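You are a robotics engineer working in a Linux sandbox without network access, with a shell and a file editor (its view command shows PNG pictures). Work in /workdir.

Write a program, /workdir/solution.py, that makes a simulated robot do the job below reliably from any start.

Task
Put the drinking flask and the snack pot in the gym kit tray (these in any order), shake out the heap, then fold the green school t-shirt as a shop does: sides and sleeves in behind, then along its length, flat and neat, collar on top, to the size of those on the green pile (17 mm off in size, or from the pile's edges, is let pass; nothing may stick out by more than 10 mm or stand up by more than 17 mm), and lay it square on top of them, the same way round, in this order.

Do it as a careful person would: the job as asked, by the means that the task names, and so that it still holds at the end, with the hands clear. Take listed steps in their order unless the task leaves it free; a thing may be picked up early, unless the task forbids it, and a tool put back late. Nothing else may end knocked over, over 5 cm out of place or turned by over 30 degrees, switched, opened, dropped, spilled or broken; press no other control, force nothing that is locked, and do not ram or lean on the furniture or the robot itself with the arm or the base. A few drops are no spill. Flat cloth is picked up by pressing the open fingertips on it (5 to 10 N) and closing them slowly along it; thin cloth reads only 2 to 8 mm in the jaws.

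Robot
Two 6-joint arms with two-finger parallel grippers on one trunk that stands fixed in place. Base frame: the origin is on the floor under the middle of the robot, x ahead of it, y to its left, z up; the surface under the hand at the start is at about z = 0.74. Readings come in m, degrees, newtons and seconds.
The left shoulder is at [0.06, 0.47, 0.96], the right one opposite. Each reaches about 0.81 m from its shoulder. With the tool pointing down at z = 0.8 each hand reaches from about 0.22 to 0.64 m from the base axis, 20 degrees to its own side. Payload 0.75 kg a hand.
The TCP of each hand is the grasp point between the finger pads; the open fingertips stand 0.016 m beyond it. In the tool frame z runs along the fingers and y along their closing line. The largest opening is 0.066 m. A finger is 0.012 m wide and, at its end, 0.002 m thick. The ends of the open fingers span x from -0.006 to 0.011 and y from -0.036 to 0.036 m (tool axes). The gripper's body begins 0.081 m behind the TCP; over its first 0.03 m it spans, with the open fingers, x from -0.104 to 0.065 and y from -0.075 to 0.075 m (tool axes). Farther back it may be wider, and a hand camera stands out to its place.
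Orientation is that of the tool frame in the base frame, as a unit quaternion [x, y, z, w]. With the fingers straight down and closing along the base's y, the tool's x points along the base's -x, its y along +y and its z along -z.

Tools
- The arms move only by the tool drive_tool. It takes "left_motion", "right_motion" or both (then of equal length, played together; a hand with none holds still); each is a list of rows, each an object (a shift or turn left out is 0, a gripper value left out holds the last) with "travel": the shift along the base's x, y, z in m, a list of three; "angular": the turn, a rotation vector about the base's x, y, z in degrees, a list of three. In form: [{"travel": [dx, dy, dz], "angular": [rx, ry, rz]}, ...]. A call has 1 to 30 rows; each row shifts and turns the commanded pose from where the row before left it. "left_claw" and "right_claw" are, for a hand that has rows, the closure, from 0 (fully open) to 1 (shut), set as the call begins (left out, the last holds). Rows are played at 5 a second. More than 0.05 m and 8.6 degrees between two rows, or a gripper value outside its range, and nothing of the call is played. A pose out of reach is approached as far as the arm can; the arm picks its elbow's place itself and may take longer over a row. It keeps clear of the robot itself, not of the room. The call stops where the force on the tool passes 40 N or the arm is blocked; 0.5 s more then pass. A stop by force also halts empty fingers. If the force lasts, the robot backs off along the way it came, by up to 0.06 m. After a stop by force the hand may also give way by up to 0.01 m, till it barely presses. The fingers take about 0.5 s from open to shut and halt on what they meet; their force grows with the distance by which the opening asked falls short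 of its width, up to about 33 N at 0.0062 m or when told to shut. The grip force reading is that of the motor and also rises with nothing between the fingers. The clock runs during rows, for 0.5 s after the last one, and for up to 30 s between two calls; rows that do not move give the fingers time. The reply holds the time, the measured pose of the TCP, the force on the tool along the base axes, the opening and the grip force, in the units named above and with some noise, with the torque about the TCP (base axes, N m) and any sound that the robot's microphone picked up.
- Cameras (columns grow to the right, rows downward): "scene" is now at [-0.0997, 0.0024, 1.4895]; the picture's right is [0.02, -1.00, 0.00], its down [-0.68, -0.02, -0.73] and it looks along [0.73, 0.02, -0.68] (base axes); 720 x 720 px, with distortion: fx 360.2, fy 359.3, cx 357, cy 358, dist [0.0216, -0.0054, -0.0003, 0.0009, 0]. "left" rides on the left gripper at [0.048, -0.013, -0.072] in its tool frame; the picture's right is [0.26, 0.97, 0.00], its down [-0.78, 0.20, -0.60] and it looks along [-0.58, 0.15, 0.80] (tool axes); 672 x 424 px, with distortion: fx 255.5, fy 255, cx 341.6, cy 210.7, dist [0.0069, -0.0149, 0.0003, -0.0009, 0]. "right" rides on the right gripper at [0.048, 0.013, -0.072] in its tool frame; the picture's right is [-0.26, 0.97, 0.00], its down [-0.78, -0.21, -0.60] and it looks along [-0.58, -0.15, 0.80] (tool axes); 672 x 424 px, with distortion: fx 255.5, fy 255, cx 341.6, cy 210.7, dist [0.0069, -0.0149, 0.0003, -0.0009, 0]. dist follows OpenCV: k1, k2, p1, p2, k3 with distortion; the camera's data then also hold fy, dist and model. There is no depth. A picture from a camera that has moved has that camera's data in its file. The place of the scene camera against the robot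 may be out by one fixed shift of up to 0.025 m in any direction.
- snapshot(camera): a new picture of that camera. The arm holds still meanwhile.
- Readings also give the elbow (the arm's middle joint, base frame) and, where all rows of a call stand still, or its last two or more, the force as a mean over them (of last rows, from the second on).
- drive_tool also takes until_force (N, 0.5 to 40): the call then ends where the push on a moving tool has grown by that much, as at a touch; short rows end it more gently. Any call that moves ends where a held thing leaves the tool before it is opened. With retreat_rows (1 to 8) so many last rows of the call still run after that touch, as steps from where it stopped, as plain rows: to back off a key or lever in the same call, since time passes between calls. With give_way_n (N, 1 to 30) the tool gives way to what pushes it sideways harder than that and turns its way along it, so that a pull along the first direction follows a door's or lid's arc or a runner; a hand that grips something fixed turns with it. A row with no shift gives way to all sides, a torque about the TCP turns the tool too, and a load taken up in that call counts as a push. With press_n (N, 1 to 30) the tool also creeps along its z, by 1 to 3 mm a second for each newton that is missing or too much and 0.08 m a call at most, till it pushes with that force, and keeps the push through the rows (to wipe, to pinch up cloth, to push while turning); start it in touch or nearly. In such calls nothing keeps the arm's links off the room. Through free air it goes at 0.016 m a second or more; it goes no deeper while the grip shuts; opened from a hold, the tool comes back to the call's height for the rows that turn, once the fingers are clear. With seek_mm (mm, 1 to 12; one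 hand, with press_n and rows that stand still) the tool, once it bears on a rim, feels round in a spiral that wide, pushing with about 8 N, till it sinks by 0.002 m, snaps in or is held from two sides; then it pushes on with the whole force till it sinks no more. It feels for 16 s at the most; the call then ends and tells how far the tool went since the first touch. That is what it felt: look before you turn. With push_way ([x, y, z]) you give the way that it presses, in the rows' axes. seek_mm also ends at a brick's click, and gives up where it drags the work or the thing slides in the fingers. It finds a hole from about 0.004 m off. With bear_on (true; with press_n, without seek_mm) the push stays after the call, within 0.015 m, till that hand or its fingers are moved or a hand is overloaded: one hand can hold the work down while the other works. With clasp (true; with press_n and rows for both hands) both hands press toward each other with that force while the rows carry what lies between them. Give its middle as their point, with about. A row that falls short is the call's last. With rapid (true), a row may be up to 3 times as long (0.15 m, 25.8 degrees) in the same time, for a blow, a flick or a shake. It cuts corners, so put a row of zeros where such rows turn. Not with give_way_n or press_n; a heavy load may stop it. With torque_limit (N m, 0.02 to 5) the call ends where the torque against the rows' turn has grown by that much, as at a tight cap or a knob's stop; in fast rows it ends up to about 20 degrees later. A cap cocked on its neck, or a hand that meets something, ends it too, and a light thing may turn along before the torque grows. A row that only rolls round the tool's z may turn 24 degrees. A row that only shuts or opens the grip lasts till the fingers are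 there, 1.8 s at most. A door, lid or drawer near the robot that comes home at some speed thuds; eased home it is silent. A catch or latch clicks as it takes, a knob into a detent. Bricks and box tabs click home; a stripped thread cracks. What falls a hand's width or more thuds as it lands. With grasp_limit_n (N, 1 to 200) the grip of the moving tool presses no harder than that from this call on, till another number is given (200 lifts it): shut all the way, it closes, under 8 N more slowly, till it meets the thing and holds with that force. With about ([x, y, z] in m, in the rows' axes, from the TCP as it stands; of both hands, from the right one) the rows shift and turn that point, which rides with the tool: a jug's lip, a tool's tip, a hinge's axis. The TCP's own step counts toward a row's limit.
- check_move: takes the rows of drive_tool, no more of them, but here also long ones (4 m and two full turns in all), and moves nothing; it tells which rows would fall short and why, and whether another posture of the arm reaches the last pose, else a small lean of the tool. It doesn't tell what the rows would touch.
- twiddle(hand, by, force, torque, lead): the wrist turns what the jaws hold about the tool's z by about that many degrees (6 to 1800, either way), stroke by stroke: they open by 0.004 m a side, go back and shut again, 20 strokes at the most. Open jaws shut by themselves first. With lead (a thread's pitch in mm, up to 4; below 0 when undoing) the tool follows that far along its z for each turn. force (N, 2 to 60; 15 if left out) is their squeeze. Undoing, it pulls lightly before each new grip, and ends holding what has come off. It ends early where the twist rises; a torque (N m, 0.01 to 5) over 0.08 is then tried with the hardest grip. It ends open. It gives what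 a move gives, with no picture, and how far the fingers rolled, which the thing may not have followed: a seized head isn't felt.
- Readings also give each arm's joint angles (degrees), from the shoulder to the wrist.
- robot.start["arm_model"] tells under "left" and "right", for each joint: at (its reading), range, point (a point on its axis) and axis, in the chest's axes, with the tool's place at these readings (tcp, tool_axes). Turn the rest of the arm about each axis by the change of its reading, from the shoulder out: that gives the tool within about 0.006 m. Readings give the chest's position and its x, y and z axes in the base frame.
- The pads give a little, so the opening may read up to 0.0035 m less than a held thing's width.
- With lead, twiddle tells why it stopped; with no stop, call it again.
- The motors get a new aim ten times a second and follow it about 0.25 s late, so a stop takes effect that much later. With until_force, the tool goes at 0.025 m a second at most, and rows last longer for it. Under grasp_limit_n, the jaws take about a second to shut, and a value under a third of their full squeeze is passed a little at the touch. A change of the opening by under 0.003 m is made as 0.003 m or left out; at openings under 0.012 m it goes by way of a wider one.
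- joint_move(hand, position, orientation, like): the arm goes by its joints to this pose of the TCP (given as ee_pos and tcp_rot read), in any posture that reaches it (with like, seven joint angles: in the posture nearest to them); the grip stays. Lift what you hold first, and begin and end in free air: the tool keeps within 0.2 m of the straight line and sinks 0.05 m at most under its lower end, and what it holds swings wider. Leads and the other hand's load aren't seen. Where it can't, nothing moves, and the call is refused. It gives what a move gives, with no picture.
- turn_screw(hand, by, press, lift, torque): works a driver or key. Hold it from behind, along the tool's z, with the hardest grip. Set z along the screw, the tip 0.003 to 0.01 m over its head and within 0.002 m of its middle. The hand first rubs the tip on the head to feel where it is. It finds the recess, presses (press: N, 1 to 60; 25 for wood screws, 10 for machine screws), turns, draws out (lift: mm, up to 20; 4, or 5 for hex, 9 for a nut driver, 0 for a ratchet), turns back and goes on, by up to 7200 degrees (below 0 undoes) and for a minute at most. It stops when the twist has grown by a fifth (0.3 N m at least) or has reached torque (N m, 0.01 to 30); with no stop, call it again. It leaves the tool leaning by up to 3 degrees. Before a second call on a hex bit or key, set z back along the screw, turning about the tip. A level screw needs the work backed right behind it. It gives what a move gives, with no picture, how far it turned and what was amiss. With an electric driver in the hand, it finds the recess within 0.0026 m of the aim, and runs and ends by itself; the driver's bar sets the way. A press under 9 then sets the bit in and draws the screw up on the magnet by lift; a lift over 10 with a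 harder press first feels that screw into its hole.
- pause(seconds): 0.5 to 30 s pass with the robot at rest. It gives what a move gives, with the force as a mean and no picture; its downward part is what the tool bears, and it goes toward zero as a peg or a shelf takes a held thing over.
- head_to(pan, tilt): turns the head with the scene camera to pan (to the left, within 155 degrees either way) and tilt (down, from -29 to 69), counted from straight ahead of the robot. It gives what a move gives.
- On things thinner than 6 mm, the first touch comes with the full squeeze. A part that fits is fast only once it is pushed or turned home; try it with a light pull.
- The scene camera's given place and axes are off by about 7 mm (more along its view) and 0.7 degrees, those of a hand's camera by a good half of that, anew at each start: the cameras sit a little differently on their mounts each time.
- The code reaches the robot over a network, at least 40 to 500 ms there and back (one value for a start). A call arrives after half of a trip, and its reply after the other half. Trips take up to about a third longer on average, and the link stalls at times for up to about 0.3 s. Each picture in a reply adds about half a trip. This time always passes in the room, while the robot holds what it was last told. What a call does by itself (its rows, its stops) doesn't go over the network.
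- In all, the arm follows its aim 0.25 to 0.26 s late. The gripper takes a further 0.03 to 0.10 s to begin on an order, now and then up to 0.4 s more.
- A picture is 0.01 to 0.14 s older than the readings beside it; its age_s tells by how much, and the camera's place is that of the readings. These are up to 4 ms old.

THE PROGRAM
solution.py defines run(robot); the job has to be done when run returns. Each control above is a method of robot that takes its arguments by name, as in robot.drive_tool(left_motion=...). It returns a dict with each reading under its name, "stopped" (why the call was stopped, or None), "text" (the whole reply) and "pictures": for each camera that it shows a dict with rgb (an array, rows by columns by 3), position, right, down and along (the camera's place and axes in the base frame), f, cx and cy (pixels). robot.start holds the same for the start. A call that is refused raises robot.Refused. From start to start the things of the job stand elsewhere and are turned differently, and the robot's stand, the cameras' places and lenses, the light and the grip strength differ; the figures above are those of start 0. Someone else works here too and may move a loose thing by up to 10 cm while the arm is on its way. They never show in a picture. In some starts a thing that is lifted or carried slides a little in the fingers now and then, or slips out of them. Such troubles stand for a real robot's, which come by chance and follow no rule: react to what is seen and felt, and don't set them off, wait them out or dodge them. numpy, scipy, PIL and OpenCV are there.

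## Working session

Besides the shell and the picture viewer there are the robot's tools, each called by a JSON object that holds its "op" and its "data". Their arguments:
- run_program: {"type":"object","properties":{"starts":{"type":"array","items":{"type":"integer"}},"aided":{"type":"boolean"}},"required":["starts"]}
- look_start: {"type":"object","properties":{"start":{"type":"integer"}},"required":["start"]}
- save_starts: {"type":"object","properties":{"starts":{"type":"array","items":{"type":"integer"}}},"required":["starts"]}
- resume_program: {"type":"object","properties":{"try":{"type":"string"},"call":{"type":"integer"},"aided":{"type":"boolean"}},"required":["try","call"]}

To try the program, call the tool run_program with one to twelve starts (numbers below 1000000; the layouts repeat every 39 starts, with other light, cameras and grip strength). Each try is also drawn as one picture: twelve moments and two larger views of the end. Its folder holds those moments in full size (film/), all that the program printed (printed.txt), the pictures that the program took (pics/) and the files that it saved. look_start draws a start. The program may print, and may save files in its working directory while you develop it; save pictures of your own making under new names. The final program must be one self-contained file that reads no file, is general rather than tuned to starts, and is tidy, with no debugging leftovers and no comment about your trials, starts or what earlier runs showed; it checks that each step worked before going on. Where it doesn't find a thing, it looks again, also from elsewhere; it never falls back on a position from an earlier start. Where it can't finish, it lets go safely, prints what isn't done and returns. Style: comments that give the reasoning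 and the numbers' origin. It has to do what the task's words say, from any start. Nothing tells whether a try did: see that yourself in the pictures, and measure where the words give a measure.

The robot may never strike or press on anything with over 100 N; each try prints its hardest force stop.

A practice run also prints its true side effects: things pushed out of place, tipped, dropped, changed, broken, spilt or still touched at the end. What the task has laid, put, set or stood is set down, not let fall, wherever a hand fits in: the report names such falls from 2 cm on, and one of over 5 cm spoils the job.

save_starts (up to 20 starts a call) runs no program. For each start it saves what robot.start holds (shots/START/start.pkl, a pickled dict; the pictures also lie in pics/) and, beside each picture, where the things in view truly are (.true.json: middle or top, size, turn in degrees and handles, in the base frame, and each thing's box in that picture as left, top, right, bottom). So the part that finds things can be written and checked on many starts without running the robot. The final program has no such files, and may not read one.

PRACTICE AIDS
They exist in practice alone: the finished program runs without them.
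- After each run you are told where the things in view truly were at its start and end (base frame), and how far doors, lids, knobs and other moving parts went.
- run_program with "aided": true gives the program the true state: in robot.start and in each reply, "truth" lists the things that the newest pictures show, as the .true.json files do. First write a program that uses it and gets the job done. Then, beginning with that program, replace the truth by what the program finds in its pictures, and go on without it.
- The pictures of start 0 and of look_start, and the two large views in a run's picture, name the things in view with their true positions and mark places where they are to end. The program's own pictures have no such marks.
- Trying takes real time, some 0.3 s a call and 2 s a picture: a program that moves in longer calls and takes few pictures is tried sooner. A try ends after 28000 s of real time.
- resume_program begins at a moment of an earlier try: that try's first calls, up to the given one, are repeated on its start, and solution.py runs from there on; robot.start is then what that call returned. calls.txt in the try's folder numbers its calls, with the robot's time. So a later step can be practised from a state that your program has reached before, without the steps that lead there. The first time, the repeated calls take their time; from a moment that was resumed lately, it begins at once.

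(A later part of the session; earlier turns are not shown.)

View /tmp/p.png

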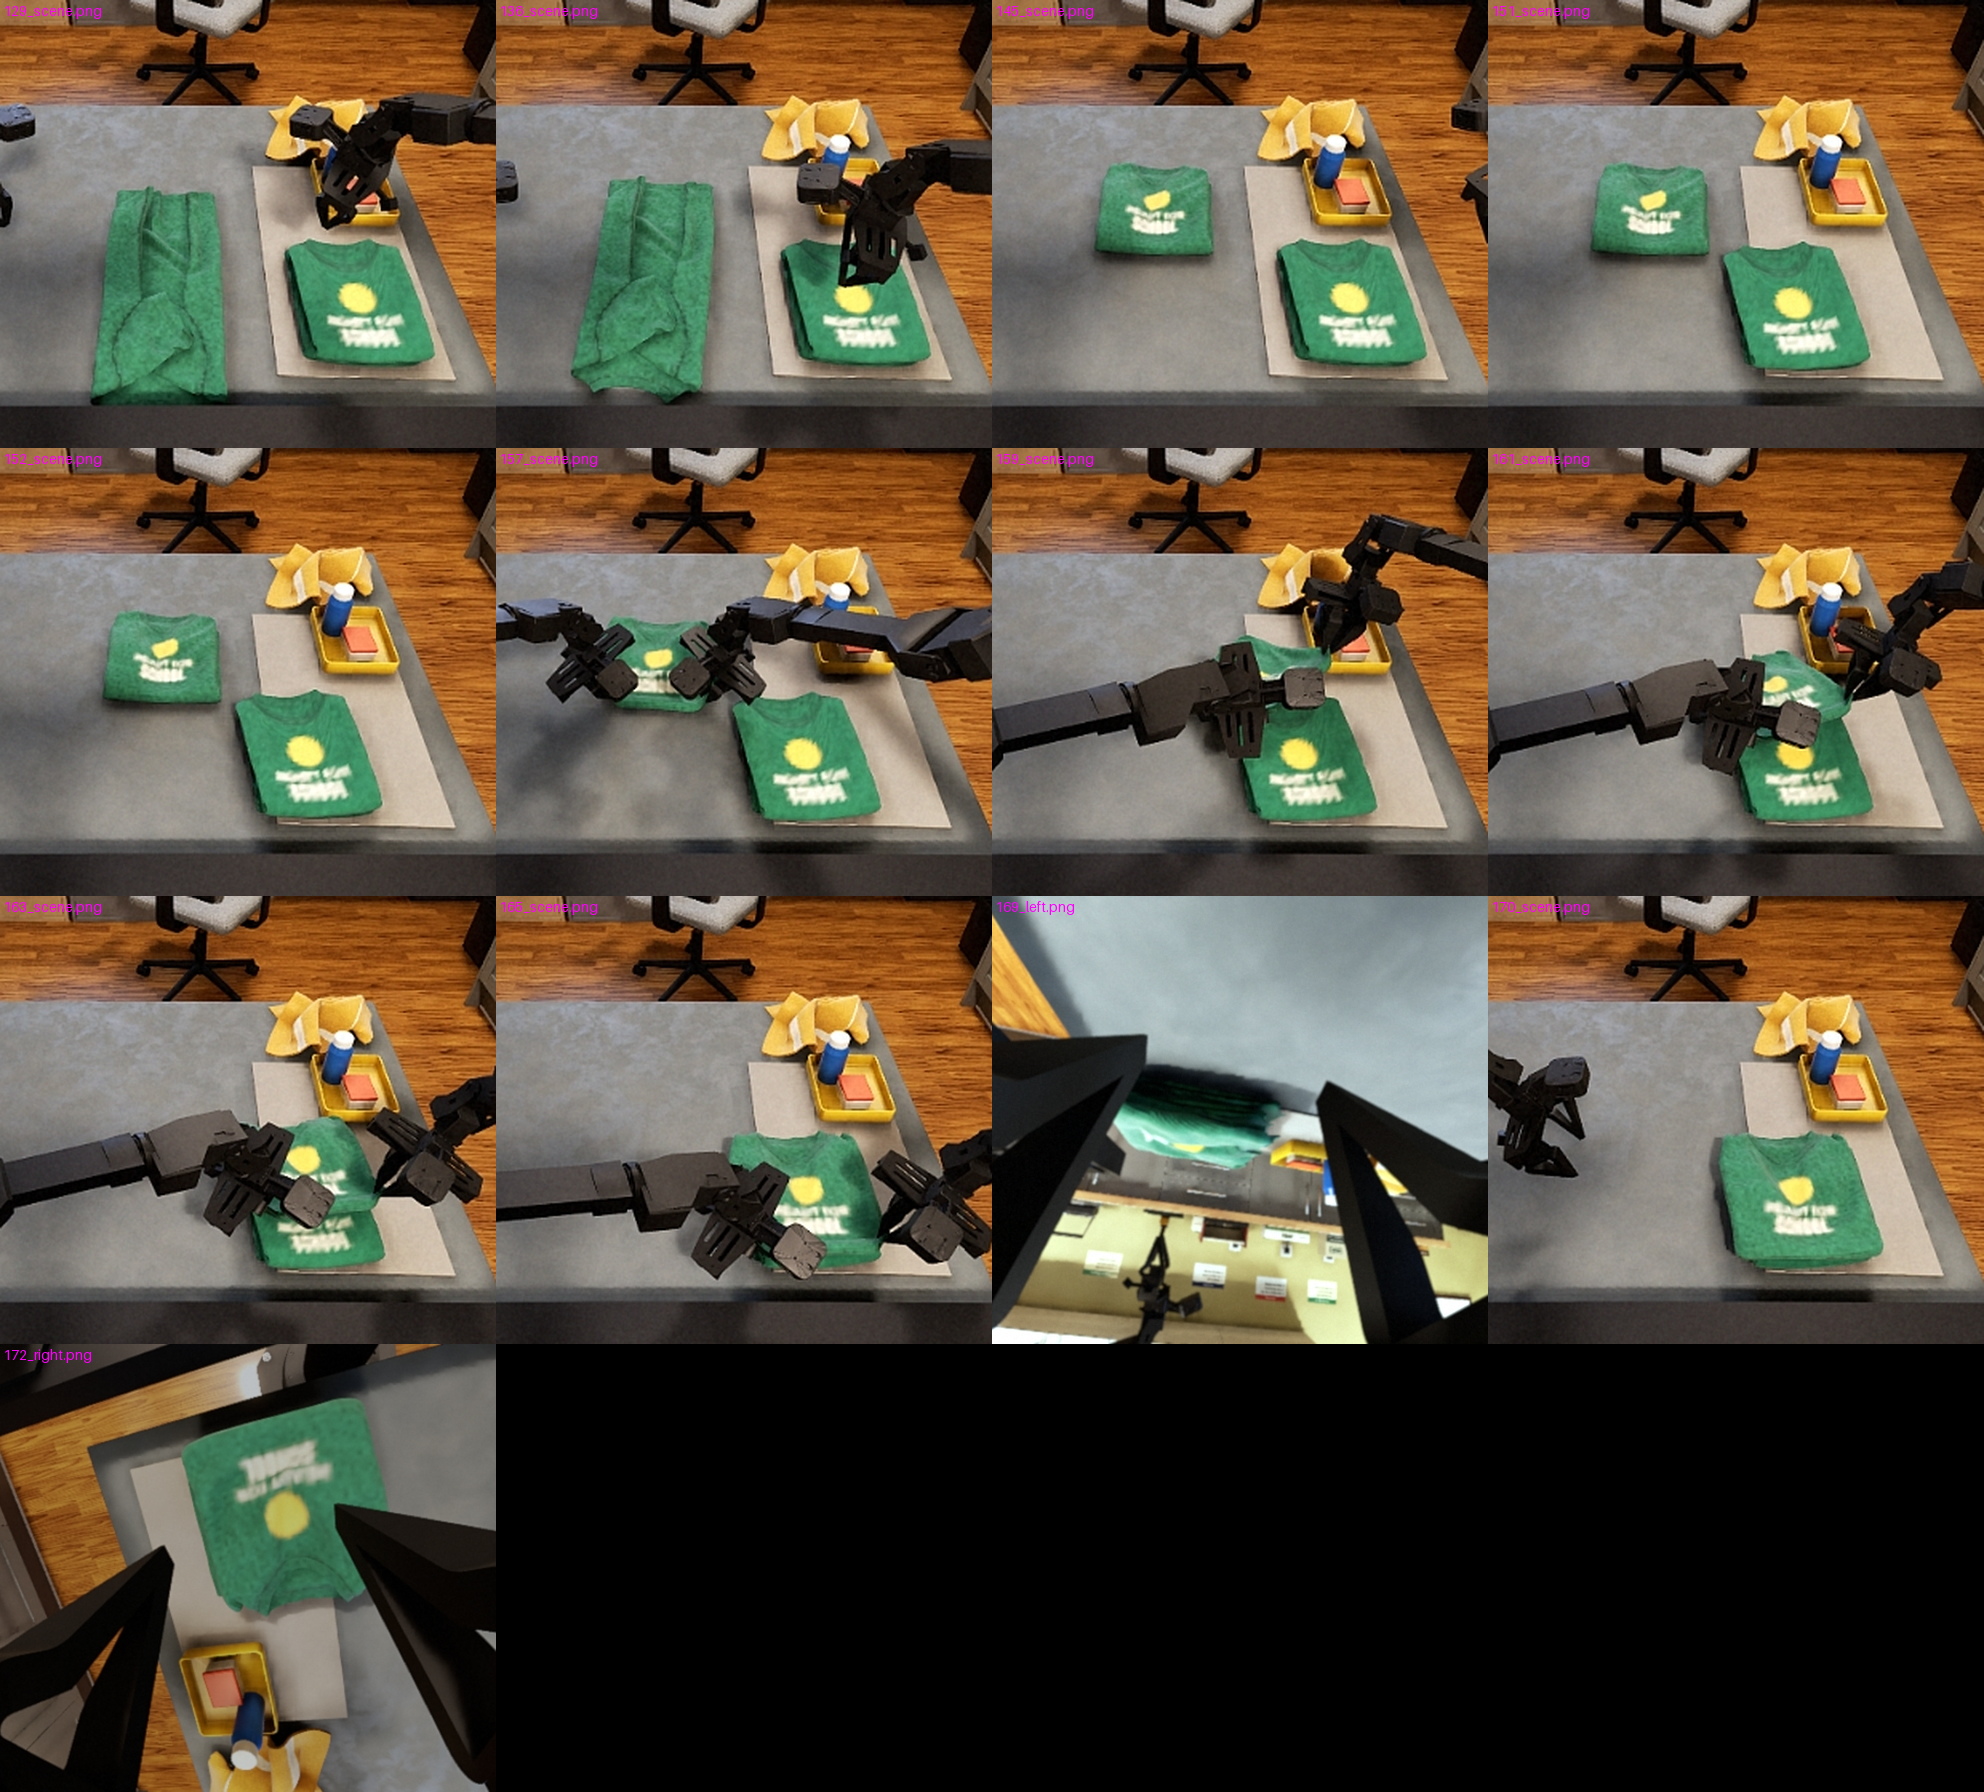

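View /workdir/runs/049_start46/film.png

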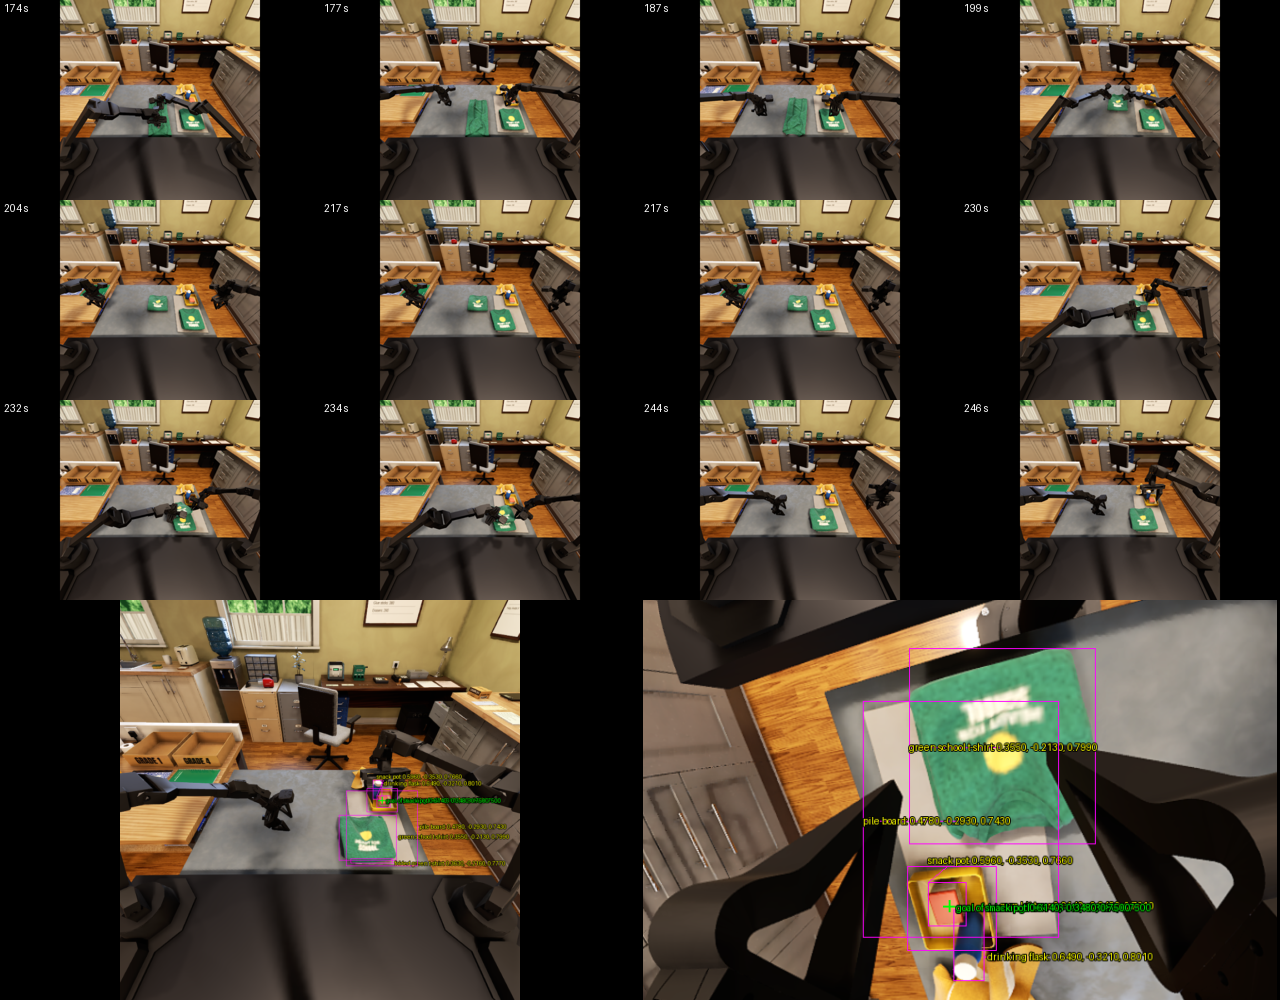

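```bash
cd /workdir; cat /tmp/t/tv.py; cat /tmp/t/oldends.py; ls runs/049_start46 runs/049_start46/pics | head -60
```

```text
"""tv.py RUN START n1,n2,.. [cols] [x0 x1 y0 y1 px h] : top views with truth marks"""
import sys; sys.path.insert(0,'/workdir/dev')
from off import *
ns=load('motion','camera')
d=rundir(sys.argv[1],sys.argv[2]); fix=cal(d)[0]; P=pickle.load(open(d+'/pics.pkl','rb'))
S=[p for p in P if 'scene' in p['file']]
a=[float(x) for x in sys.argv[5:]] or [.19,.72,-.3,.34,.0012,.005]
ims=[];L=[]
for n in sys.argv[3].split(','):
    p=S[int(n)] if n[0]=='-' else [p for p in S if int(p['file'][:3])==int(n)][0]
    v=ns['View'](picture(f"{d}/pics/{p['file']}"),fix)
    im,dr,to=plan(ns,v,x=a[:2],y=a[2:4],px=a[4],h=a[5])
    for t in p['truth'] or []:
        if t['name']=='green school t-shirt':
            for k,c in enumerate(t['own_corners']+[t['neck']]):
                u,w=to(c); dr.ellipse((u-2,w-2,u+2,w+2),outline=(255,255,255)); dr.text((u+4,w),'HHSSN'[k]+'%d'%round((c[2]-.74)*1000),fill=(255,255,255))
            L.append('%s top %.3f open %.2f'%(p['file'][:3],t['top_z'],t['lies_open'])); break
    else: L.append(p['file'][:3])
    ims.append(im)
mont(ims,int(sys.argv[4]) if len(sys.argv)>4 else 2,'/tmp/p.png',L)
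import sys,re,glob; sys.path.insert(0,'/workdir/dev')
from off import *
ns=load('motion','camera')
ims=[];T=[]
for r in ('028','029','032','033','034','035','038','039','040','043'):
    d=f'/workdir/runs/{r}_start46'
    fix=cal('/workdir/runs/028_start46')[0]; P=pickle.load(open(d+'/pics.pkl','rb'))
    p=[p for p in P if 'scene' in p['file']][-1]
    v=ns['View'](picture(f"{d}/pics/{p['file']}"),fix)
    im,dr,to=plan(ns,v,x=(0.2,0.52),y=(-0.44,-0.12),px=0.0008,h=0.07)
    for q in p['truth'] or []:
        if q['name']=='folded green t-shirt' and q['centre'][2]>0.77:
            a=np.radians(q['yaw']+90); R=np.array([[np.cos(a),np.sin(a)],[-np.sin(a),np.cos(a)]])
            dr.polygon([to(c) for c in np.array([(1,1),(1,-1),(-1,-1),(-1,1)])*(0.1145,0.0945)@R+q['centre'][:2]],outline=(255,0,255))
        if q['name']=='green school t-shirt':
            dr.polygon([to(c) for c in q['corners']],outline=(255,255,0)); tz=q['top_z']
    ims.append(im); T.append(f'{r} {tz}')
mont(ims,5,'/tmp/p.png',T)
runs/049_start46:
cal.pkl
calls.txt
film
film.png
log.txt
pics
pics.pkl
pile.pkl
printed.txt
solution.py
states.pkl

runs/049_start46/pics:
129_scene.json
129_scene.png
136_scene.json
136_scene.png
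145_scene.json
145_scene.png
151_scene.json
151_scene.png
152_scene.json
152_scene.png
157_scene.json
157_scene.png
159_scene.json
159_scene.png
161_scene.json
161_scene.png
163_scene.json
163_scene.png
165_scene.json
165_scene.png
169_left.json
169_left.png
170_scene.json
170_scene.png
172_right.json
172_right.png
```

```bash
cd /workdir/dev; cat motion.py camera.py
```

```text
import math

import cv2
import numpy as np
from scipy import ndimage, optimize
from scipy.spatial.transform import Rotation

# ----------------------------------------------------------------------------------------------
# The arms
# ----------------------------------------------------------------------------------------------
HANDS = ("left", "right")
SIDE = {"left": 1.0, "right": -1.0}
OTHER = {"left": "right", "right": "left"}
SHOULDER = {hand: np.array([0.06, 0.47 * SIDE[hand], 0.96]) for hand in HANDS}
UPPER_ARM, FOREARM, WRIST_TO_TCP = 0.3059, 0.300, 0.200     # link lengths from arm_model
TCP_TO_TIP = 0.016
TABLE = 0.74
UP = np.array([0.0, 0.0, 1.0])
FINGERS_DOWN = Rotation.from_quat([0, 1, 0, 0])


class Trouble(Exception):
    """A step went wrong in a way that its caller has to deal with."""


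def unit(v):
    return np.asarray(v, float) / max(np.linalg.norm(v), 1e-9)


def way(degrees):
    return np.array([math.cos(math.radians(degrees)), math.sin(math.radians(degrees))])


def bearing(v):
    return math.degrees(math.atan2(v[1], v[0]))


def wrap(degrees, period=360.0):
    return (degrees + period / 2) % period - period / 2


def at(xy, height):
    """The point so high above the table."""
    return np.array([xy[0], xy[1], TABLE + height])


def leaning(lean, towards):
    """The turn that swings hanging fingers by `lean` degrees towards that bearing."""
    return Rotation.from_rotvec([*(way(towards - 90) * lean), 0], degrees=True)


def tool(yaw=0.0, lean=0.0, towards=None):
    """Fingers down, closing across the bearing `yaw`, then leant (by default towards `yaw`)."""
    return (leaning(lean, yaw if towards is None else towards)
            * Rotation.from_euler("z", yaw, degrees=True) * FINGERS_DOWN)


def yaw_of(turn):
    return bearing(turn.apply((0, 1, 0))) - 90


def outwards(hand, point):
    return bearing(np.asarray(point)[:2] - SHOULDER[hand][:2])


def posture(hand, tip, turn):
    """Inverse kinematics: the wrist's distance from the shoulder, then the angles of the shoulder and
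    of the wrist's three joints."""
    wrist = tip - turn.apply(UP) * (WRIST_TO_TCP + TCP_TO_TIP) - SHOULDER[hand]
    span = np.clip(np.linalg.norm(wrist), 0.1, UPPER_ARM + FOREARM - 0.001)
    rise = math.atan2(math.hypot(wrist[0], wrist[1]), wrist[2])
    upper = rise - math.acos((UPPER_ARM ** 2 + span ** 2 - FOREARM ** 2) / (2 * UPPER_ARM * span))
    fore = rise + math.acos((FOREARM ** 2 + span ** 2 - UPPER_ARM ** 2) / (2 * FOREARM * span))
    axes = (Rotation.from_euler("ZY", [math.atan2(wrist[1], wrist[0]), fore]).inv() * turn).as_matrix()
    roll, spin = bearing(axes[:2, 2]), bearing((-axes[2, 0], axes[2, 1]))
    # The upper arm stands 11.3 degrees ahead of the shoulder's reading.
    return span, math.degrees(upper) - 11.3, roll, bearing((axes[2, 2], math.hypot(*axes[:2, 2]))), spin


def reachable(hand, tip, turn):
    """Keeps off the joints' ends (70, 126 and 175 degrees) and the two singular postures. Close to full
    stretch, 0.606 m, the joints' friction reads as tens of newtons at the tool."""
    span, shoulder, roll, pitch, spin = posture(hand, tip, turn)
    return 0.2 < span < 0.588 and shoulder < 69 and 14 < pitch < 122 and abs(roll) < 130 and abs(spin) < 168


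def within_reach(hand, tip, turn):
    """`turn`, leant from or to the shoulder by as little as lets the arm get there; else None."""
    towards = outwards(hand, tip)
    for lean in sorted(range(-40, 111, 2), key=abs):
        if reachable(hand, tip, leaning(lean, towards) * turn):
            short = lean - 2 * np.sign(lean)
            while abs(lean - short) > 0.3:
                middle = (short + lean) / 2
                if reachable(hand, tip, leaning(middle, towards) * turn):
                    lean = middle
                else:
                    short = middle
            return leaning(lean, towards) * turn
    return None


def blend(first, second, share):
    return Rotation.from_rotvec((second * first.inv()).as_rotvec() * share) * first


class Arms:
    """Moves the fingertips through way points. A way point is (tip, turn); None keeps either."""

    def __init__(self, robot):
        self.robot = robot
        self.reply = robot.start if "left_ee_pos" in robot.start else robot.pause(seconds=0.5)
        self.aim, self.wish = {}, {}
        self.offset = {hand: np.zeros(3) for hand in HANDS}     # from the readings to the truth
        for hand in HANDS:
            self.take_over(hand)

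    def take_over(self, hand):
        """After a stop the robot's commanded pose is the measured one."""
        self.aim[hand] = (self.tip(hand), self.turn(hand))
        self.wish[hand] = self.turn(hand)

    def turn(self, hand):
        return Rotation.from_quat(self.reply[hand + "_tcp_rot"])

    def tip(self, hand):
        return self.reply[hand + "_ee_pos"] + self.offset[hand] + self.turn(hand).apply(UP) * TCP_TO_TIP

    def opening(self, hand):
        return self.reply[hand + "_width"]

    def plan(self, paths, speed, rows, rapid):
        """The poses of all rows, five a second; the hands pass their way points together."""
        factor = 3 if rapid else 1
        longest, widest = min(speed * 0.2, 0.046 * factor), 8.4 * factor
        poses = {hand: [self.aim[hand]] for hand in paths}
        wish = {hand: self.wish[hand] for hand in paths}
        for leg in range(max(map(len, paths.values()))):
            ends = {}
            for hand, path in paths.items():
                tip, turn = path[leg] if leg < len(path) else (None, None)
                ends[hand] = (poses[hand][-1][0] if tip is None else np.asarray(tip, float),
                              wish[hand] if turn is None else turn)
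            count = max(rows[leg] if leg < len(rows) else 1, *(
                math.ceil(np.linalg.norm(ends[hand][0] - poses[hand][-1][0]) / longest - 1e-6)
                for hand in paths))
            while True:
                steps = {hand: self.leg(hand, poses[hand][-1][0], wish[hand], *ends[hand], count)
                         for hand in paths}
                sharpest = max(math.degrees((b[1] * a[1].inv()).magnitude()) for hand in paths
                               for a, b in zip([poses[hand][-1]] + steps[hand], steps[hand]))
                if sharpest <= widest:
                    break
                count = math.ceil(count * min(sharpest / widest, 30) + 0.01)
                if count > 120:
                    raise Trouble("no smooth way for the wrist")
            for hand in paths:
                poses[hand] += steps[hand]
                wish[hand] = ends[hand][1]
        return poses, wish

    def leg(self, hand, tip, turn, end_tip, end_turn, count):
        steps = []
        for share in np.arange(1, count + 1) / count:
            point = tip + (end_tip - tip) * share
            pose = within_reach(hand, point, blend(turn, end_turn, share))
            if pose is None:
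                raise Trouble(f"the {hand} hand cannot reach {np.round(point, 3)}")
            steps.append((point, pose))
        return steps

    def move(self, paths, speed=0.23, rows=(), claw=None, **options):
        """Plays the paths ({hand: way points}); `rows` are the least rows for each leg.
        Returns why the robot stopped short, or None."""
        poses, wish = self.plan(paths, speed, rows, options.get("rapid", False))
        motions = {}
        for hand in paths:
            tcp = [tip - turn.apply(UP) * TCP_TO_TIP for tip, turn in poses[hand]]
            turns = [turn for _, turn in poses[hand]]
            motions[hand] = [
                {"travel": (tcp[i + 1] - tcp[i]).tolist(),
                 "angular": (turns[i + 1] * turns[i].inv()).as_rotvec(degrees=True).tolist()}
                for i in range(len(tcp) - 1)]
            closure = claw.get(hand) if isinstance(claw, dict) else claw
            if closure is not None:
                options[hand + "_claw"] = closure
        for first in range(0, len(motions[hand]), 30):
            try:
                self.reply = self.robot.drive_tool(
                    **{hand + "_motion": motions[hand][first:first + 30] for hand in paths}, **options)
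            except self.robot.Refused as refusal:
                raise Trouble(f"a move was refused: {refusal}") from refusal
            stop = self.reply["stopped"] or ("out of reach" if "out of reach" in self.reply["text"] else None)
            if stop:
                for hand in paths:
                    self.take_over(hand)
                return stop
        for hand in paths:
            self.aim[hand], self.wish[hand] = poses[hand][-1], wish[hand]
        return None

    def picture(self, camera):
        return self.robot.snapshot(camera=camera)["pictures"][camera]


# ----------------------------------------------------------------------------------------------
# The cameras
# ----------------------------------------------------------------------------------------------
class View:
    """A picture with its camera. `fix` corrects the camera's place (m) and its aim (rad)."""

    def __init__(self, picture, fix=(0.0,) * 6):
        self.picture = picture
        self.rgb = picture["rgb"]
        self.place = np.array(picture["position"], float) + fix[:3]
        given = Rotation.from_matrix(np.array([picture[key] for key in ("right", "down", "along")]).T)
        self.axes = (Rotation.from_rotvec(fix[3:]) * given).as_matrix()
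        self.focal = np.array([picture["f"], picture.get("fy", picture["f"])])
        self.centre = np.array([picture["cx"], picture["cy"]])
        self.dist = np.array(picture.get("dist", np.zeros(5)), float)

    def pixel(self, points):
        local = (np.asarray(points, float) - self.place) @ self.axes
        depth = np.maximum(local[..., 2], 1e-3)
        x, y = local[..., 0] / depth, local[..., 1] / depth
        k1, k2, p1, p2, k3 = self.dist
        square = np.minimum(x * x + y * y, 3.0)     # the lens model holds inside the picture only
        radial = 1 + square * (k1 + square * (k2 + square * k3))
        return np.stack([x * radial + 2 * p1 * x * y + p2 * (square + 2 * x * x),
                         y * radial + 2 * p2 * x * y + p1 * (square + 2 * y * y)], -1) * self.focal + self.centre

    def ray(self, pixels):
        flat = ((np.asarray(pixels, float) - self.centre) / self.focal).reshape(-1, 1, 2)
        flat = cv2.undistortPoints(flat, np.eye(3), self.dist).reshape(-1, 2)
        return (np.c_[flat, np.ones(len(flat))] @ self.axes.T).reshape(*np.shape(pixels)[:-1], 3)

    def on_plane(self, pixels, height):
        """x and y of what these pixels show, if it is so high above the table."""
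        rays = self.ray(pixels)
        return self.place[:2] + rays[..., :2] * (TABLE + height - self.place[2]) / rays[..., 2:]

    def sample(self, image, points):
        pixels = self.pixel(points).astype(np.float32)
        return cv2.remap(image, pixels[..., 0], pixels[..., 1], cv2.INTER_LINEAR)


def finger_fit(view, tip, turn, opening, side, shifts):
    """How well one open finger, a dark wedge against the table, fits at each shift in the picture."""
    def darkness(along, beyond):
        along, beyond = np.broadcast_arrays(np.atleast_1d(along), beyond)
        points = tip + turn.apply(np.c_[np.full(along.size, FINGER_EDGE), side * (opening / 2 + beyond), along])
        spots = view.pixel(points)[None] + shifts[:, None]
        return ndimage.map_coordinates(dark, [spots[..., 1], spots[..., 0]], order=1).mean(1)

    grey = cv2.cvtColor(view.rgb, cv2.COLOR_RGB2GRAY).astype(np.float32)
    column, row = np.round(view.pixel(tip)).astype(int)
    bright = np.percentile(grey[max(row - 30, 0):row + 30, max(column - 40, 0):column + 40], 70)
    dark = np.clip((0.85 - grey / bright) / 0.65, 0, 1)
    back = np.linspace(0.002, 0.022, 6)
    beside = darkness(-back[:4], -0.006) + darkness(-back[:3], 0.010 + 0.6 * back[:3])
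    return darkness(-back, 0.001 + 0.2 * back) - beside / 3 - darkness(0.005, np.array([-0.002, 0.001, 0.004])) / 2


FINGER_EDGE = 0.006     # tool x of the finger's edge that faces the head: half its width


def square(reach, step):
    steps = np.arange(-reach, reach + step / 2, step)
    return np.stack(np.meshgrid(steps, steps), -1).reshape(-1, 2)


def see_fingertips(shots):
    """For each shot (hand, view, tip, turn, opening) that shows both fingers: the hand, the point
    between their ends and its pixel. All are off by about the same shift, that of the camera."""
    shifts = square(30, 1.0)                        # 25 mm, 7 mm and 0.7 degrees, with room to spare
    fits = [ndimage.maximum_filter(finger_fit(*shot[1:], side, shifts).reshape(61, 61), 5)
            for shot in shots for side in (1, -1)]
    shifts = shifts[np.argmax(ndimage.gaussian_filter(sum(fits), 1))] + square(5, 0.25)
    found = []
    for hand, view, tip, turn, opening in shots:
        fits = np.array([finger_fit(view, tip, turn, opening, side, shifts) for side in (1, -1)])
        if fits.max(1).min() > 0.35:
            point = tip + turn.apply((FINGER_EDGE, 0, 0))
            found.append((hand, point, view.pixel(point) + shifts[fits.argmax(1)].mean(0)))
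    return found


def finger_gap_offset(view, tip, turn):
    """How far to one side a hand's camera sees the gap between its open fingers, black against the table."""
    across, edges = np.arange(0, 0.065, 0.0005), []
    for side in (1, -1):
        line = tip + turn.apply(np.c_[0 * across - FINGER_EDGE, across * side, 0 * across - 0.016])
        bright = ndimage.grey_closing(view.sample(view.rgb, line[None])[0].max(1), 11)     # without thin shadows
        edges.append(across[np.argmax(bright < 0.4 * np.median(bright[:40]))])
    return (edges[0] - edges[1]) / 2


def fit_camera(picture, sightings):
    """The correction of the head camera, and of each arm's readings, that puts the fingertips where
    they were seen. Also gives by how many pixels each sighting is missed."""
    hands, points, pixels = (np.array(part) for part in zip(*sightings))
    likely = np.array([0.016] * 3 + [math.radians(0.7)] * 3 + [0.004] * 4)

    def misses(fix):
        offsets = np.where((hands == "left")[:, None], [*fix[6:8], 0], [*fix[8:], 0])
        return View(picture, fix[:6]).pixel(points + offsets) - pixels

    fix = optimize.least_squares(lambda fix: np.r_[misses(fix).ravel(), fix / likely * 0.7], np.zeros(10),
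                                 x_scale=likely, loss="soft_l1", f_scale=1.5).x
    return fix[:6], {"left": np.r_[fix[6:8], 0], "right": np.r_[fix[8:], 0]}, np.linalg.norm(misses(fix), axis=1)
```

```bash
cd /workdir/dev; cat things.py bench.py stow.py
```

```text
# ----------------------------------------------------------------------------------------------
# Finding the solid things
# ----------------------------------------------------------------------------------------------
TABLE_X, TABLE_Y = (0.215, 0.90), (-0.45, 0.52)      # the part of the table top that the head sees
BOARD = 0.006                                           # the board that all but the heap stand on
POT_LONG, POT_WIDE, POT_TALL = 0.064, 0.050, 0.033
FLASK_WIDE, FLASK_TALL, FLASK_BLUE = 0.043, 0.103, 0.068   # blue up to its white cap
TRAY_LONG, TRAY_WIDE, TRAY_TALL, TRAY_FLOOR = 0.150, 0.130, 0.030, 0.004
PILE_LONG, PILE_WIDE, PILE_TALL = 0.214, 0.176, 0.042
PILE_TOP = BOARD + PILE_TALL


def ramp(values, low, high):
    return np.clip((values - low) / (high - low), 0, 1)


def colours(view, balance):
    """Hue (degrees), saturation and brightness, after the table's grey has been made neutral."""
    rgb = cv2.GaussianBlur(view.rgb.astype(np.float32), (0, 0), 0.6) * np.float32(balance.mean() / balance)
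    return np.moveaxis(cv2.cvtColor(rgb + 3, cv2.COLOR_RGB2HSV), -1, 0)


def table_grey(view):
    """The median colour of the pale, bare table."""
    x, y = np.meshgrid(np.linspace(0.25, 0.85, 40), np.linspace(-0.12, 0.48, 40))
    rgb = view.sample(view.rgb, np.stack([x, y, np.full_like(x, TABLE)], -1)).reshape(-1, 3).astype(float)
    bare = rgb.min(1) > np.maximum(0.7 * rgb.max(1), 50)
    return np.median(rgb[bare] if bare.any() else rgb, axis=0)


def likeness(view, balance, hues, least_saturation, least_chroma):
    """From 0 to 1, how well each pixel fits this colour."""
    hue, saturation, brightness = colours(view, balance)
    hue = hue - 10 * ramp(brightness, 220, 255)     # overexposed, the warm colours turn yellower
    off = np.abs(wrap(hue - sum(hues) / 2)) - (hues[1] - hues[0]) / 2
    return (ramp(-off, -4, 4) * ramp(saturation, least_saturation - 0.08, least_saturation + 0.08)
            * ramp(saturation * brightness, least_chroma * 0.8, least_chroma * 1.2)).astype(np.float32)


# Hues, least saturation and least chroma, each about halfway between the thing and the board.
BLUE, ORANGE, YELLOW = ((198, 250), 0.42, 15), ((-5, 25), 0.25, 66), ((28, 70), 0.25, 70)
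GREEN = ((105, 186), 0.25, 3)       # overexposed, it turns cyan


def box(long, wide, low, high, radius=0.0):
    return np.array([[*(np.sign(way(angle)) * (long / 2 - radius, wide / 2 - radius) + way(angle) * radius), z]
                     for angle in range(15, 360, 30) for z in (low, high)])


def placed(shape, pose):
    """The points of a shape at the pose (x, y, yaw in degrees), standing on the board."""
    return Rotation.from_euler("z", pose[2], degrees=True).apply(shape) + at(pose, BOARD)


ROUND = np.array([way(angle) * FLASK_WIDE / 2 for angle in range(0, 360, 20)])
SHAPES = {
    "pot": (ORANGE, box(POT_LONG, POT_WIDE, POT_TALL - 0.006, POT_TALL)),
    "flask": (BLUE, np.array([[*rim, z] for rim in ROUND for z in (0, FLASK_BLUE)])),
    "tray": (YELLOW, box(TRAY_LONG, TRAY_WIDE, 0, TRAY_TALL, 0.015)),
    "pile": (GREEN, np.array([[x, y * side, z] for side in (1, -1) for z in (0.012, PILE_TALL - 0.002)
                              for x, y in ((0.102, 0.05), (0.085, 0.088), (-0.092, 0.084), (-0.105, 0.04))])),
}


def outline_fit(view, like, shape, pose, margin):
    """The colour's step across the shape's outline, `margin` pixels to either side, from 0 to 1."""
    hull = cv2.convexHull(view.pixel(placed(shape, pose)).astype(np.float32))[:, 0].astype(float)
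    edges = np.roll(hull, -1, 0) - hull
    lengths = np.linalg.norm(edges, axis=1) + 1e-9
    normals = np.c_[edges[:, 1], -edges[:, 0]] / lengths[:, None]
    spots = hull[:, None] + edges[:, None] * ((np.arange(16) + 0.5) / 16)[:, None]
    offsets = np.array([-1, -0.5, 0.5, 1])
    points = spots + normals[:, None] * offsets[:, None, None, None] * margin
    seen = ndimage.map_coordinates(like, [points[..., 1], points[..., 0]], order=1).mean(2)
    return -np.sign(offsets) @ seen @ lengths / lengths.sum() / 2


def locate(view, balance, name, near, within):
    """The best pose (x, y, yaw) of the named thing around `near`, and how well it fits."""
    colour, shape = SHAPES[name]
    like = likeness(view, balance, *colour)
    cell = 0.004
    x, y = np.meshgrid(np.arange(*TABLE_X, cell), np.arange(*TABLE_Y, cell), indexing="ij")
    plan = view.sample(like, np.stack([x, y, np.full_like(x, TABLE + BOARD + shape[:, 2].mean())], -1))
    # Patches of the thing's size that are full of its colour, with little of it around.
    size = max(int(np.ptp(shape[:, 1]) / cell), 3)
    fill = ndimage.uniform_filter(plan, size) - 0.5 * ndimage.uniform_filter(plan, 2 * size)
    fill[np.hypot(x - near[0], y - near[1]) > within] = -1
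    peaks = np.argwhere(fill == ndimage.maximum_filter(fill, size // 2))
    spots = [(x[i, j], y[i, j]) for i, j in sorted(peaks, key=lambda peak: -fill[tuple(peak)])[:3]]
    per_metre = view.focal[0] / np.linalg.norm(at(spots[0], 0) - view.place)
    yaws = (0,) if name == "flask" else range(-75, 91, 15)
    poses = [np.array([spot[0] + ahead, spot[1], yaw])
             for spot in spots for yaw in yaws for ahead in (-0.012, 0, 0.012)]
    for margin in (0.012, 0.004):
        def misfit(pose):
            return -outline_fit(view, like, shape, pose, margin * per_metre)
        fits = [optimize.minimize(misfit, pose, method="Nelder-Mead", options={
            "initial_simplex": np.vstack([pose, pose + np.diag([margin / 2, margin / 2, 4])]),
            "xatol": 0.05, "fatol": 3e-4, "maxfev": 120}) for pose in sorted(poses, key=misfit)[:4]]
        poses = [fit.x for fit in fits]
    best = min(fits, key=lambda fit: fit.fun)
    return np.array([*best.x[:2], wrap(best.x[2], 180)]), -best.fun


# ----------------------------------------------------------------------------------------------
# The robot at its table
# ----------------------------------------------------------------------------------------------
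PARK = {"left": at((0.33, 0.40), 0.22), "right": at((0.33, -0.42), 0.22)}   # hides nothing from the head
BOARD_SIDE = ((0.52, -0.28), 0.28)      # where the right hand can work: middle and radius
FOUND = 0.35                            # least outline fit; things in full view reach 0.5 to 0.9


def closure(opening):
    return 1 - min(opening / 0.066, 1)


class Bench(Arms):
    """The arms together with the head camera, which is calibrated on their own fingertips."""

    def __init__(self, robot):
        super().__init__(robot)
        self.fix, self.balance = np.zeros(6), np.ones(3)       # the head camera's error and colour cast
        self.mount, self.hand_balance = 0.0, np.ones(3)         # the same for the right hand's camera
        self.pile, self.pile_drawn = None, 0.0      # its pose, and how far it has been pushed to the left

    def look(self):
        return View(self.picture("scene"), self.fix)

    def lag(self, hand):
        """How far the soft arm rests from its command."""
        return self.tip(hand) - self.aim[hand][0]

    def go(self, paths, **options):
        """A move that has to arrive."""
        stop = self.move(paths, **options)
        if stop:
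            raise Trouble(f"a move was stopped: {stop}")

    def spot(self, hand):
        return self.tip(hand)[:2]

    def span(self):
        return np.linalg.norm(self.spot("left") - self.spot("right"))

    def press(self, hands, force, rows, **options):
        """Feels down for what is below. The command creeps on under the tips, by 1 mm for 1.2 N."""
        stop = self.move({hand: [(None, None)] for hand in hands}, rows=[rows],
                         press_n=force, push_way=[0, 0, -1], **options)
        for hand in hands:
            self.aim[hand] = (np.r_[self.aim[hand][0][:2], self.tip(hand)[2] - force / 1200], self.aim[hand][1])
        return stop

    def grip(self, hands, opening, rows=4):
        """The rows move by a hair: in still ones the robot waits up to 5 s on fingers that creep."""
        return self.move({hand: [(self.aim[hand][0] - UP * 0.0011 * (1 - row % 2), None) for row in range(rows)]
                          for hand in hands}, claw=closure(opening))

    def park(self, hands=HANDS):
        """Straight up off whatever is below, then aside. The way point between them makes a wrist that
        is wound up by half a turn or more go back the way it came."""
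        paths = {}
        for hand in hands:
            tip, turn = self.aim[hand]
            above, (_, _, roll, _, spin) = at(tip, max(tip[2] - TABLE, 0.14)), posture(hand, tip, turn)
            unwound = turn * Rotation.from_euler("z", -(roll + spin) / 2, degrees=True)
            paths[hand] = [(above, None), ((above + PARK[hand]) / 2, blend(unwound, tool(), 0.25)), (PARK[hand], tool())]
        self.go(paths, claw=0)

    def calibrate(self):
        """The head camera's data are out by up to 5 cm on the table. The fingertips, held just over
        its bare parts, near and far, tie the picture to the arms."""
        self.reply = self.robot.head_to(pan=0, tilt=45)
        stations = [{"left": (0.29, 0.37), "right": (0.28, -0.10)}, {"left": (0.56, 0.38), "right": (0.47, -0.12)}]
        facing = tool(0, -15)       # leant towards the head, the fingers are seen at full length
        shots = []
        for aside in (0, 0.02, -0.02):
            for station in stations:
                self.go({hand: [(at(self.aim[hand][0], max(self.aim[hand][0][2] - TABLE, 0.15)), None),
                                (at(np.add(xy, (-abs(aside), aside)), 0.15), facing),
                                (at(np.add(xy, (-abs(aside), aside)), 0.02), None)]
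                         for hand, xy in station.items()}, claw=0)
                picture = self.picture("scene")
                shots += [(hand, View(picture), self.tip(hand), self.turn(hand), self.opening(hand)) for hand in HANDS]
            sightings = see_fingertips(shots)
            if len(sightings) >= 4:
                fix, offset, misses = fit_camera(picture, sightings)
                if np.sum(misses < 2) >= 4:
                    self.fix, self.offset, self.balance = fix, offset, table_grey(View(picture, fix))
                    close = self.hand_view()
                    self.hand_balance = table_grey(close)
                    self.mount = finger_gap_offset(close, self.tip("right"), self.turn("right"))
                    for hand in HANDS:
                        self.aim[hand] = (self.aim[hand][0] + offset[hand], self.aim[hand][1])
                    return
        raise Trouble("the head camera does not find the fingertips")

    def hand_view(self):
        """From the right hand. Its camera sits up to a centimetre off its given place."""
        return View(self.picture("right"), np.r_[self.offset["right"] - self.turn("right").apply((0, self.mount, 0)), 0, 0, 0])

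    def find(self, name, view=None, near=BOARD_SIDE, least=FOUND):
        """The pose of a solid thing. What the head misses, hidden or washed out by the light, the right
        hand's camera looks for too. Then the arms move, and both look again."""
        for station in (at((0.50, -0.28), 0.17), PARK["right"], at((0.46, -0.15), 0.2), None):
            view = view or self.look()
            pose, fit = locate(view, self.balance, name, *near)
            if fit > least:
                return pose
            close = self.hand_view()
            pose, fit = locate(close, self.hand_balance, name, *near)
            if fit > FOUND:
                # That camera's aim is out by some degrees; the tray, seen by both, tells how much.
                (here, first), (there, second) = (locate(*camera, "tray", *BOARD_SIDE)
                                                  for camera in ((view, self.balance), (close, self.hand_balance)))
                agreed = min(first, second) > FOUND and np.linalg.norm(here[:2] - there[:2]) < 0.04
                return pose + (here - there) * agreed
            if station is not None:
                self.go({hand: [(self.aim[hand][0] + UP * 0.05, None), end]
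                         for hand, end in zip(HANDS, ((PARK["left"], tool()), (station, tool(0, 10))))})
            view, near = None, BOARD_SIDE
        raise Trouble(f"the {name} is not to be seen")

    def see_from_hand(self, colour, around):
        """Where the right hand's camera sees the middle of this colour, near the point `around` and on
        its level; None if it doesn't."""
        view = self.hand_view()
        ground = np.asarray(around) + np.c_[square(0.06, 0.002), np.zeros(61 * 61)]
        weights = view.sample(likeness(view, self.hand_balance, *colour), ground[None])[0]
        return weights @ ground / weights.sum() if weights.sum() > 60 else None


# ----------------------------------------------------------------------------------------------
# The flask and the pot go in the tray
# ----------------------------------------------------------------------------------------------
# For each thing: its width in the jaws, the height of the grip, the height of its colour's top, how far
# it can slide down in the fingers and still be held, and its place in the tray (ahead, left). So
# staggered, the two leave room for the open fingers and neither hides the other from the head. The
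# flask is held above its middle, where it hangs upright even if it turns between the pads.
STOWED = {"pot": (POT_WIDE, 0.024, POT_TALL, 0.022, (-0.028, -0.013)),
          "flask": (FLASK_WIDE, 0.071, FLASK_BLUE, 0.048, (0.039, 0.029))}
STOW_LEAN = 22          # lifts the far side of the gripper's body over the flask
OVER_ALL = 0.15         # fingertips this high clear the flask and hide nothing below from the head
RISING_LAG = 0.017      # a rising arm comes to rest about this much below its command
GLIMPSED = 0.15         # least outline fit of a thing that is tipped or half hidden


def turned(offset, yaw):
    return offset[0] * way(yaw) + offset[1] * way(yaw + 90)


def in_tray(pose, tray):
    ahead, left = turned(pose[:2] - tray[:2], -tray[2])
    return abs(ahead) < TRAY_LONG / 2 and abs(left) < TRAY_WIDE / 2


def stow(bench, hand="right"):
    """Ends only when both are seen in the tray, with the hand away."""
    for attempt in range(8):
        bench.park()
        view = bench.look()
        tray = bench.find("tray", view)
        poses = {name: bench.find(name, view, least=GLIMPSED) for name in STOWED}
        left_out = [name for name in STOWED if not in_tray(poses[name], tray)]
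        if not left_out:
            return
        for name in left_out:
            taken = take(bench, hand, name, poses[name])
            if taken:
                set_down(bench, hand, name, *taken)
            back = bench.tip(hand) - bench.turn(hand).apply(UP) * 0.08
            bench.go({hand: [(back, None), (at(back, OVER_ALL + RISING_LAG), None)]}, claw=None if taken else 0)
            if not taken:
                break
    raise Trouble("the flask and the pot are not both in the tray")


def take(bench, hand, name, pose):
    """Grips the thing and returns its pose and the tray's, or None. Both are looked for once more
    from above the thing, as someone may have moved them."""
    width, grip_height, top, _, _ = STOWED[name]
    for attempt in range(4):
        yaw = outwards(hand, pose) if name == "flask" else pose[2]
        turn = within_reach(hand, at(pose, 0.06), tool(yaw, STOW_LEAN))
        if turn is None:
            raise Trouble(f"the {name} is out of reach")
        along, across = turn.apply(UP), turn.apply((0, 1, 0))
        tip = at(pose, BOARD + grip_height) + along * TCP_TO_TIP
        above = tip + along * (TABLE + OVER_ALL - tip[2]) / along[2]
        bench.go({hand: [(above, turn)]}, claw=0)
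        view = bench.look()
        before, pose, tray = pose, bench.find(name, view, least=GLIMPSED), bench.find("tray", view)
        if (np.linalg.norm(pose[:2] - before[:2]) < 0.012 and np.allclose(bench.aim[hand][0], above)
                and (name == "flask" or abs(wrap(pose[2] - yaw, 180)) < 10)):
            break
    else:
        return None
    tip[:2] += pose[:2] - before[:2]
    # The fingers pass the thing by 8 mm a side, so the hand's camera lines them up from just above it.
    close = tip + along * (TABLE + BOARD + top + 0.018 - tip[2]) / along[2]
    if bench.move({hand: [(close - bench.lag(hand) * (1, 1, 0), None)]}, speed=0.15):
        return None
    seen = bench.see_from_hand(SHAPES[name][0], at(pose, BOARD + top - (0.02 if name == "flask" else 0)))
    if seen is None:
        return None
    tip += across * ((seen - tip) @ across)
    aside = across * ((tip - bench.tip(hand)) @ across)
    stop = bench.move({hand: [(bench.aim[hand][0] + aside, None), (tip - bench.lag(hand) * (1, 1, 0), None)]}, speed=0.08)
    off = bench.tip(hand) - tip
    if stop or off[2] > 0.012 or abs(off @ across) > 0.008:       # a finger has landed on it
        return None
    bench.grip([hand], 0, rows=6)
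    return (pose, tray) if abs(bench.opening(hand) - width) < 0.007 else None


def set_down(bench, hand, name, pose, tray):
    """Carries the held thing over the wall, high enough even if it slides, and stands it in its place."""
    width, _, top, slide, place = STOWED[name]
    gripped, turn, lift = bench.tip(hand), bench.aim[hand][1], TRAY_TALL + slide + 0.005

    def lost(path, speed=0.12):
        """After any other stop it is still held, and has to be set down before the fingers open."""
        return bench.move({hand: path}, speed=speed) and bench.opening(hand) < width - 0.02

    if lost([(gripped + UP * (lift + RISING_LAG), None)]):
        return
    high = gripped[2] + lift - bench.lag(hand)[2]
    for attempt in range(3):
        if name == "pot":
            turn = Rotation.from_euler("z", tray[2] - yaw_of(turn), degrees=True) * turn
        spot = tray[:2] + turned(place, tray[2]) + gripped[:2] - pose[:2]
        if lost([(np.r_[bench.aim[hand][0][:2], high], None), (np.r_[spot, high], turn)]):
            return
        # The hand hides much of the tray now, so only a clear sight of it elsewhere counts.
        seen, fit = locate(bench.look(), bench.balance, "tray", tray, 0.13)
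        if fit < FOUND or np.linalg.norm(seen[:2] - tray[:2]) < 0.012:
            break
        tray = seen
    # How low it hangs is not known, so it goes down by feel from where it could first touch.
    if lost([(np.r_[spot, gripped[2] + TRAY_FLOOR + slide], None)], 0.08):
        return
    for attempt in range(5):
        before = bench.tip(hand)[2]
        bench.press([hand], 3, rows=8)
        if before - bench.tip(hand)[2] < 0.004 or bench.tip(hand)[2] < gripped[2] + TRAY_FLOOR + 0.002:
            break
    bench.grip([hand], width + 0.013)
```

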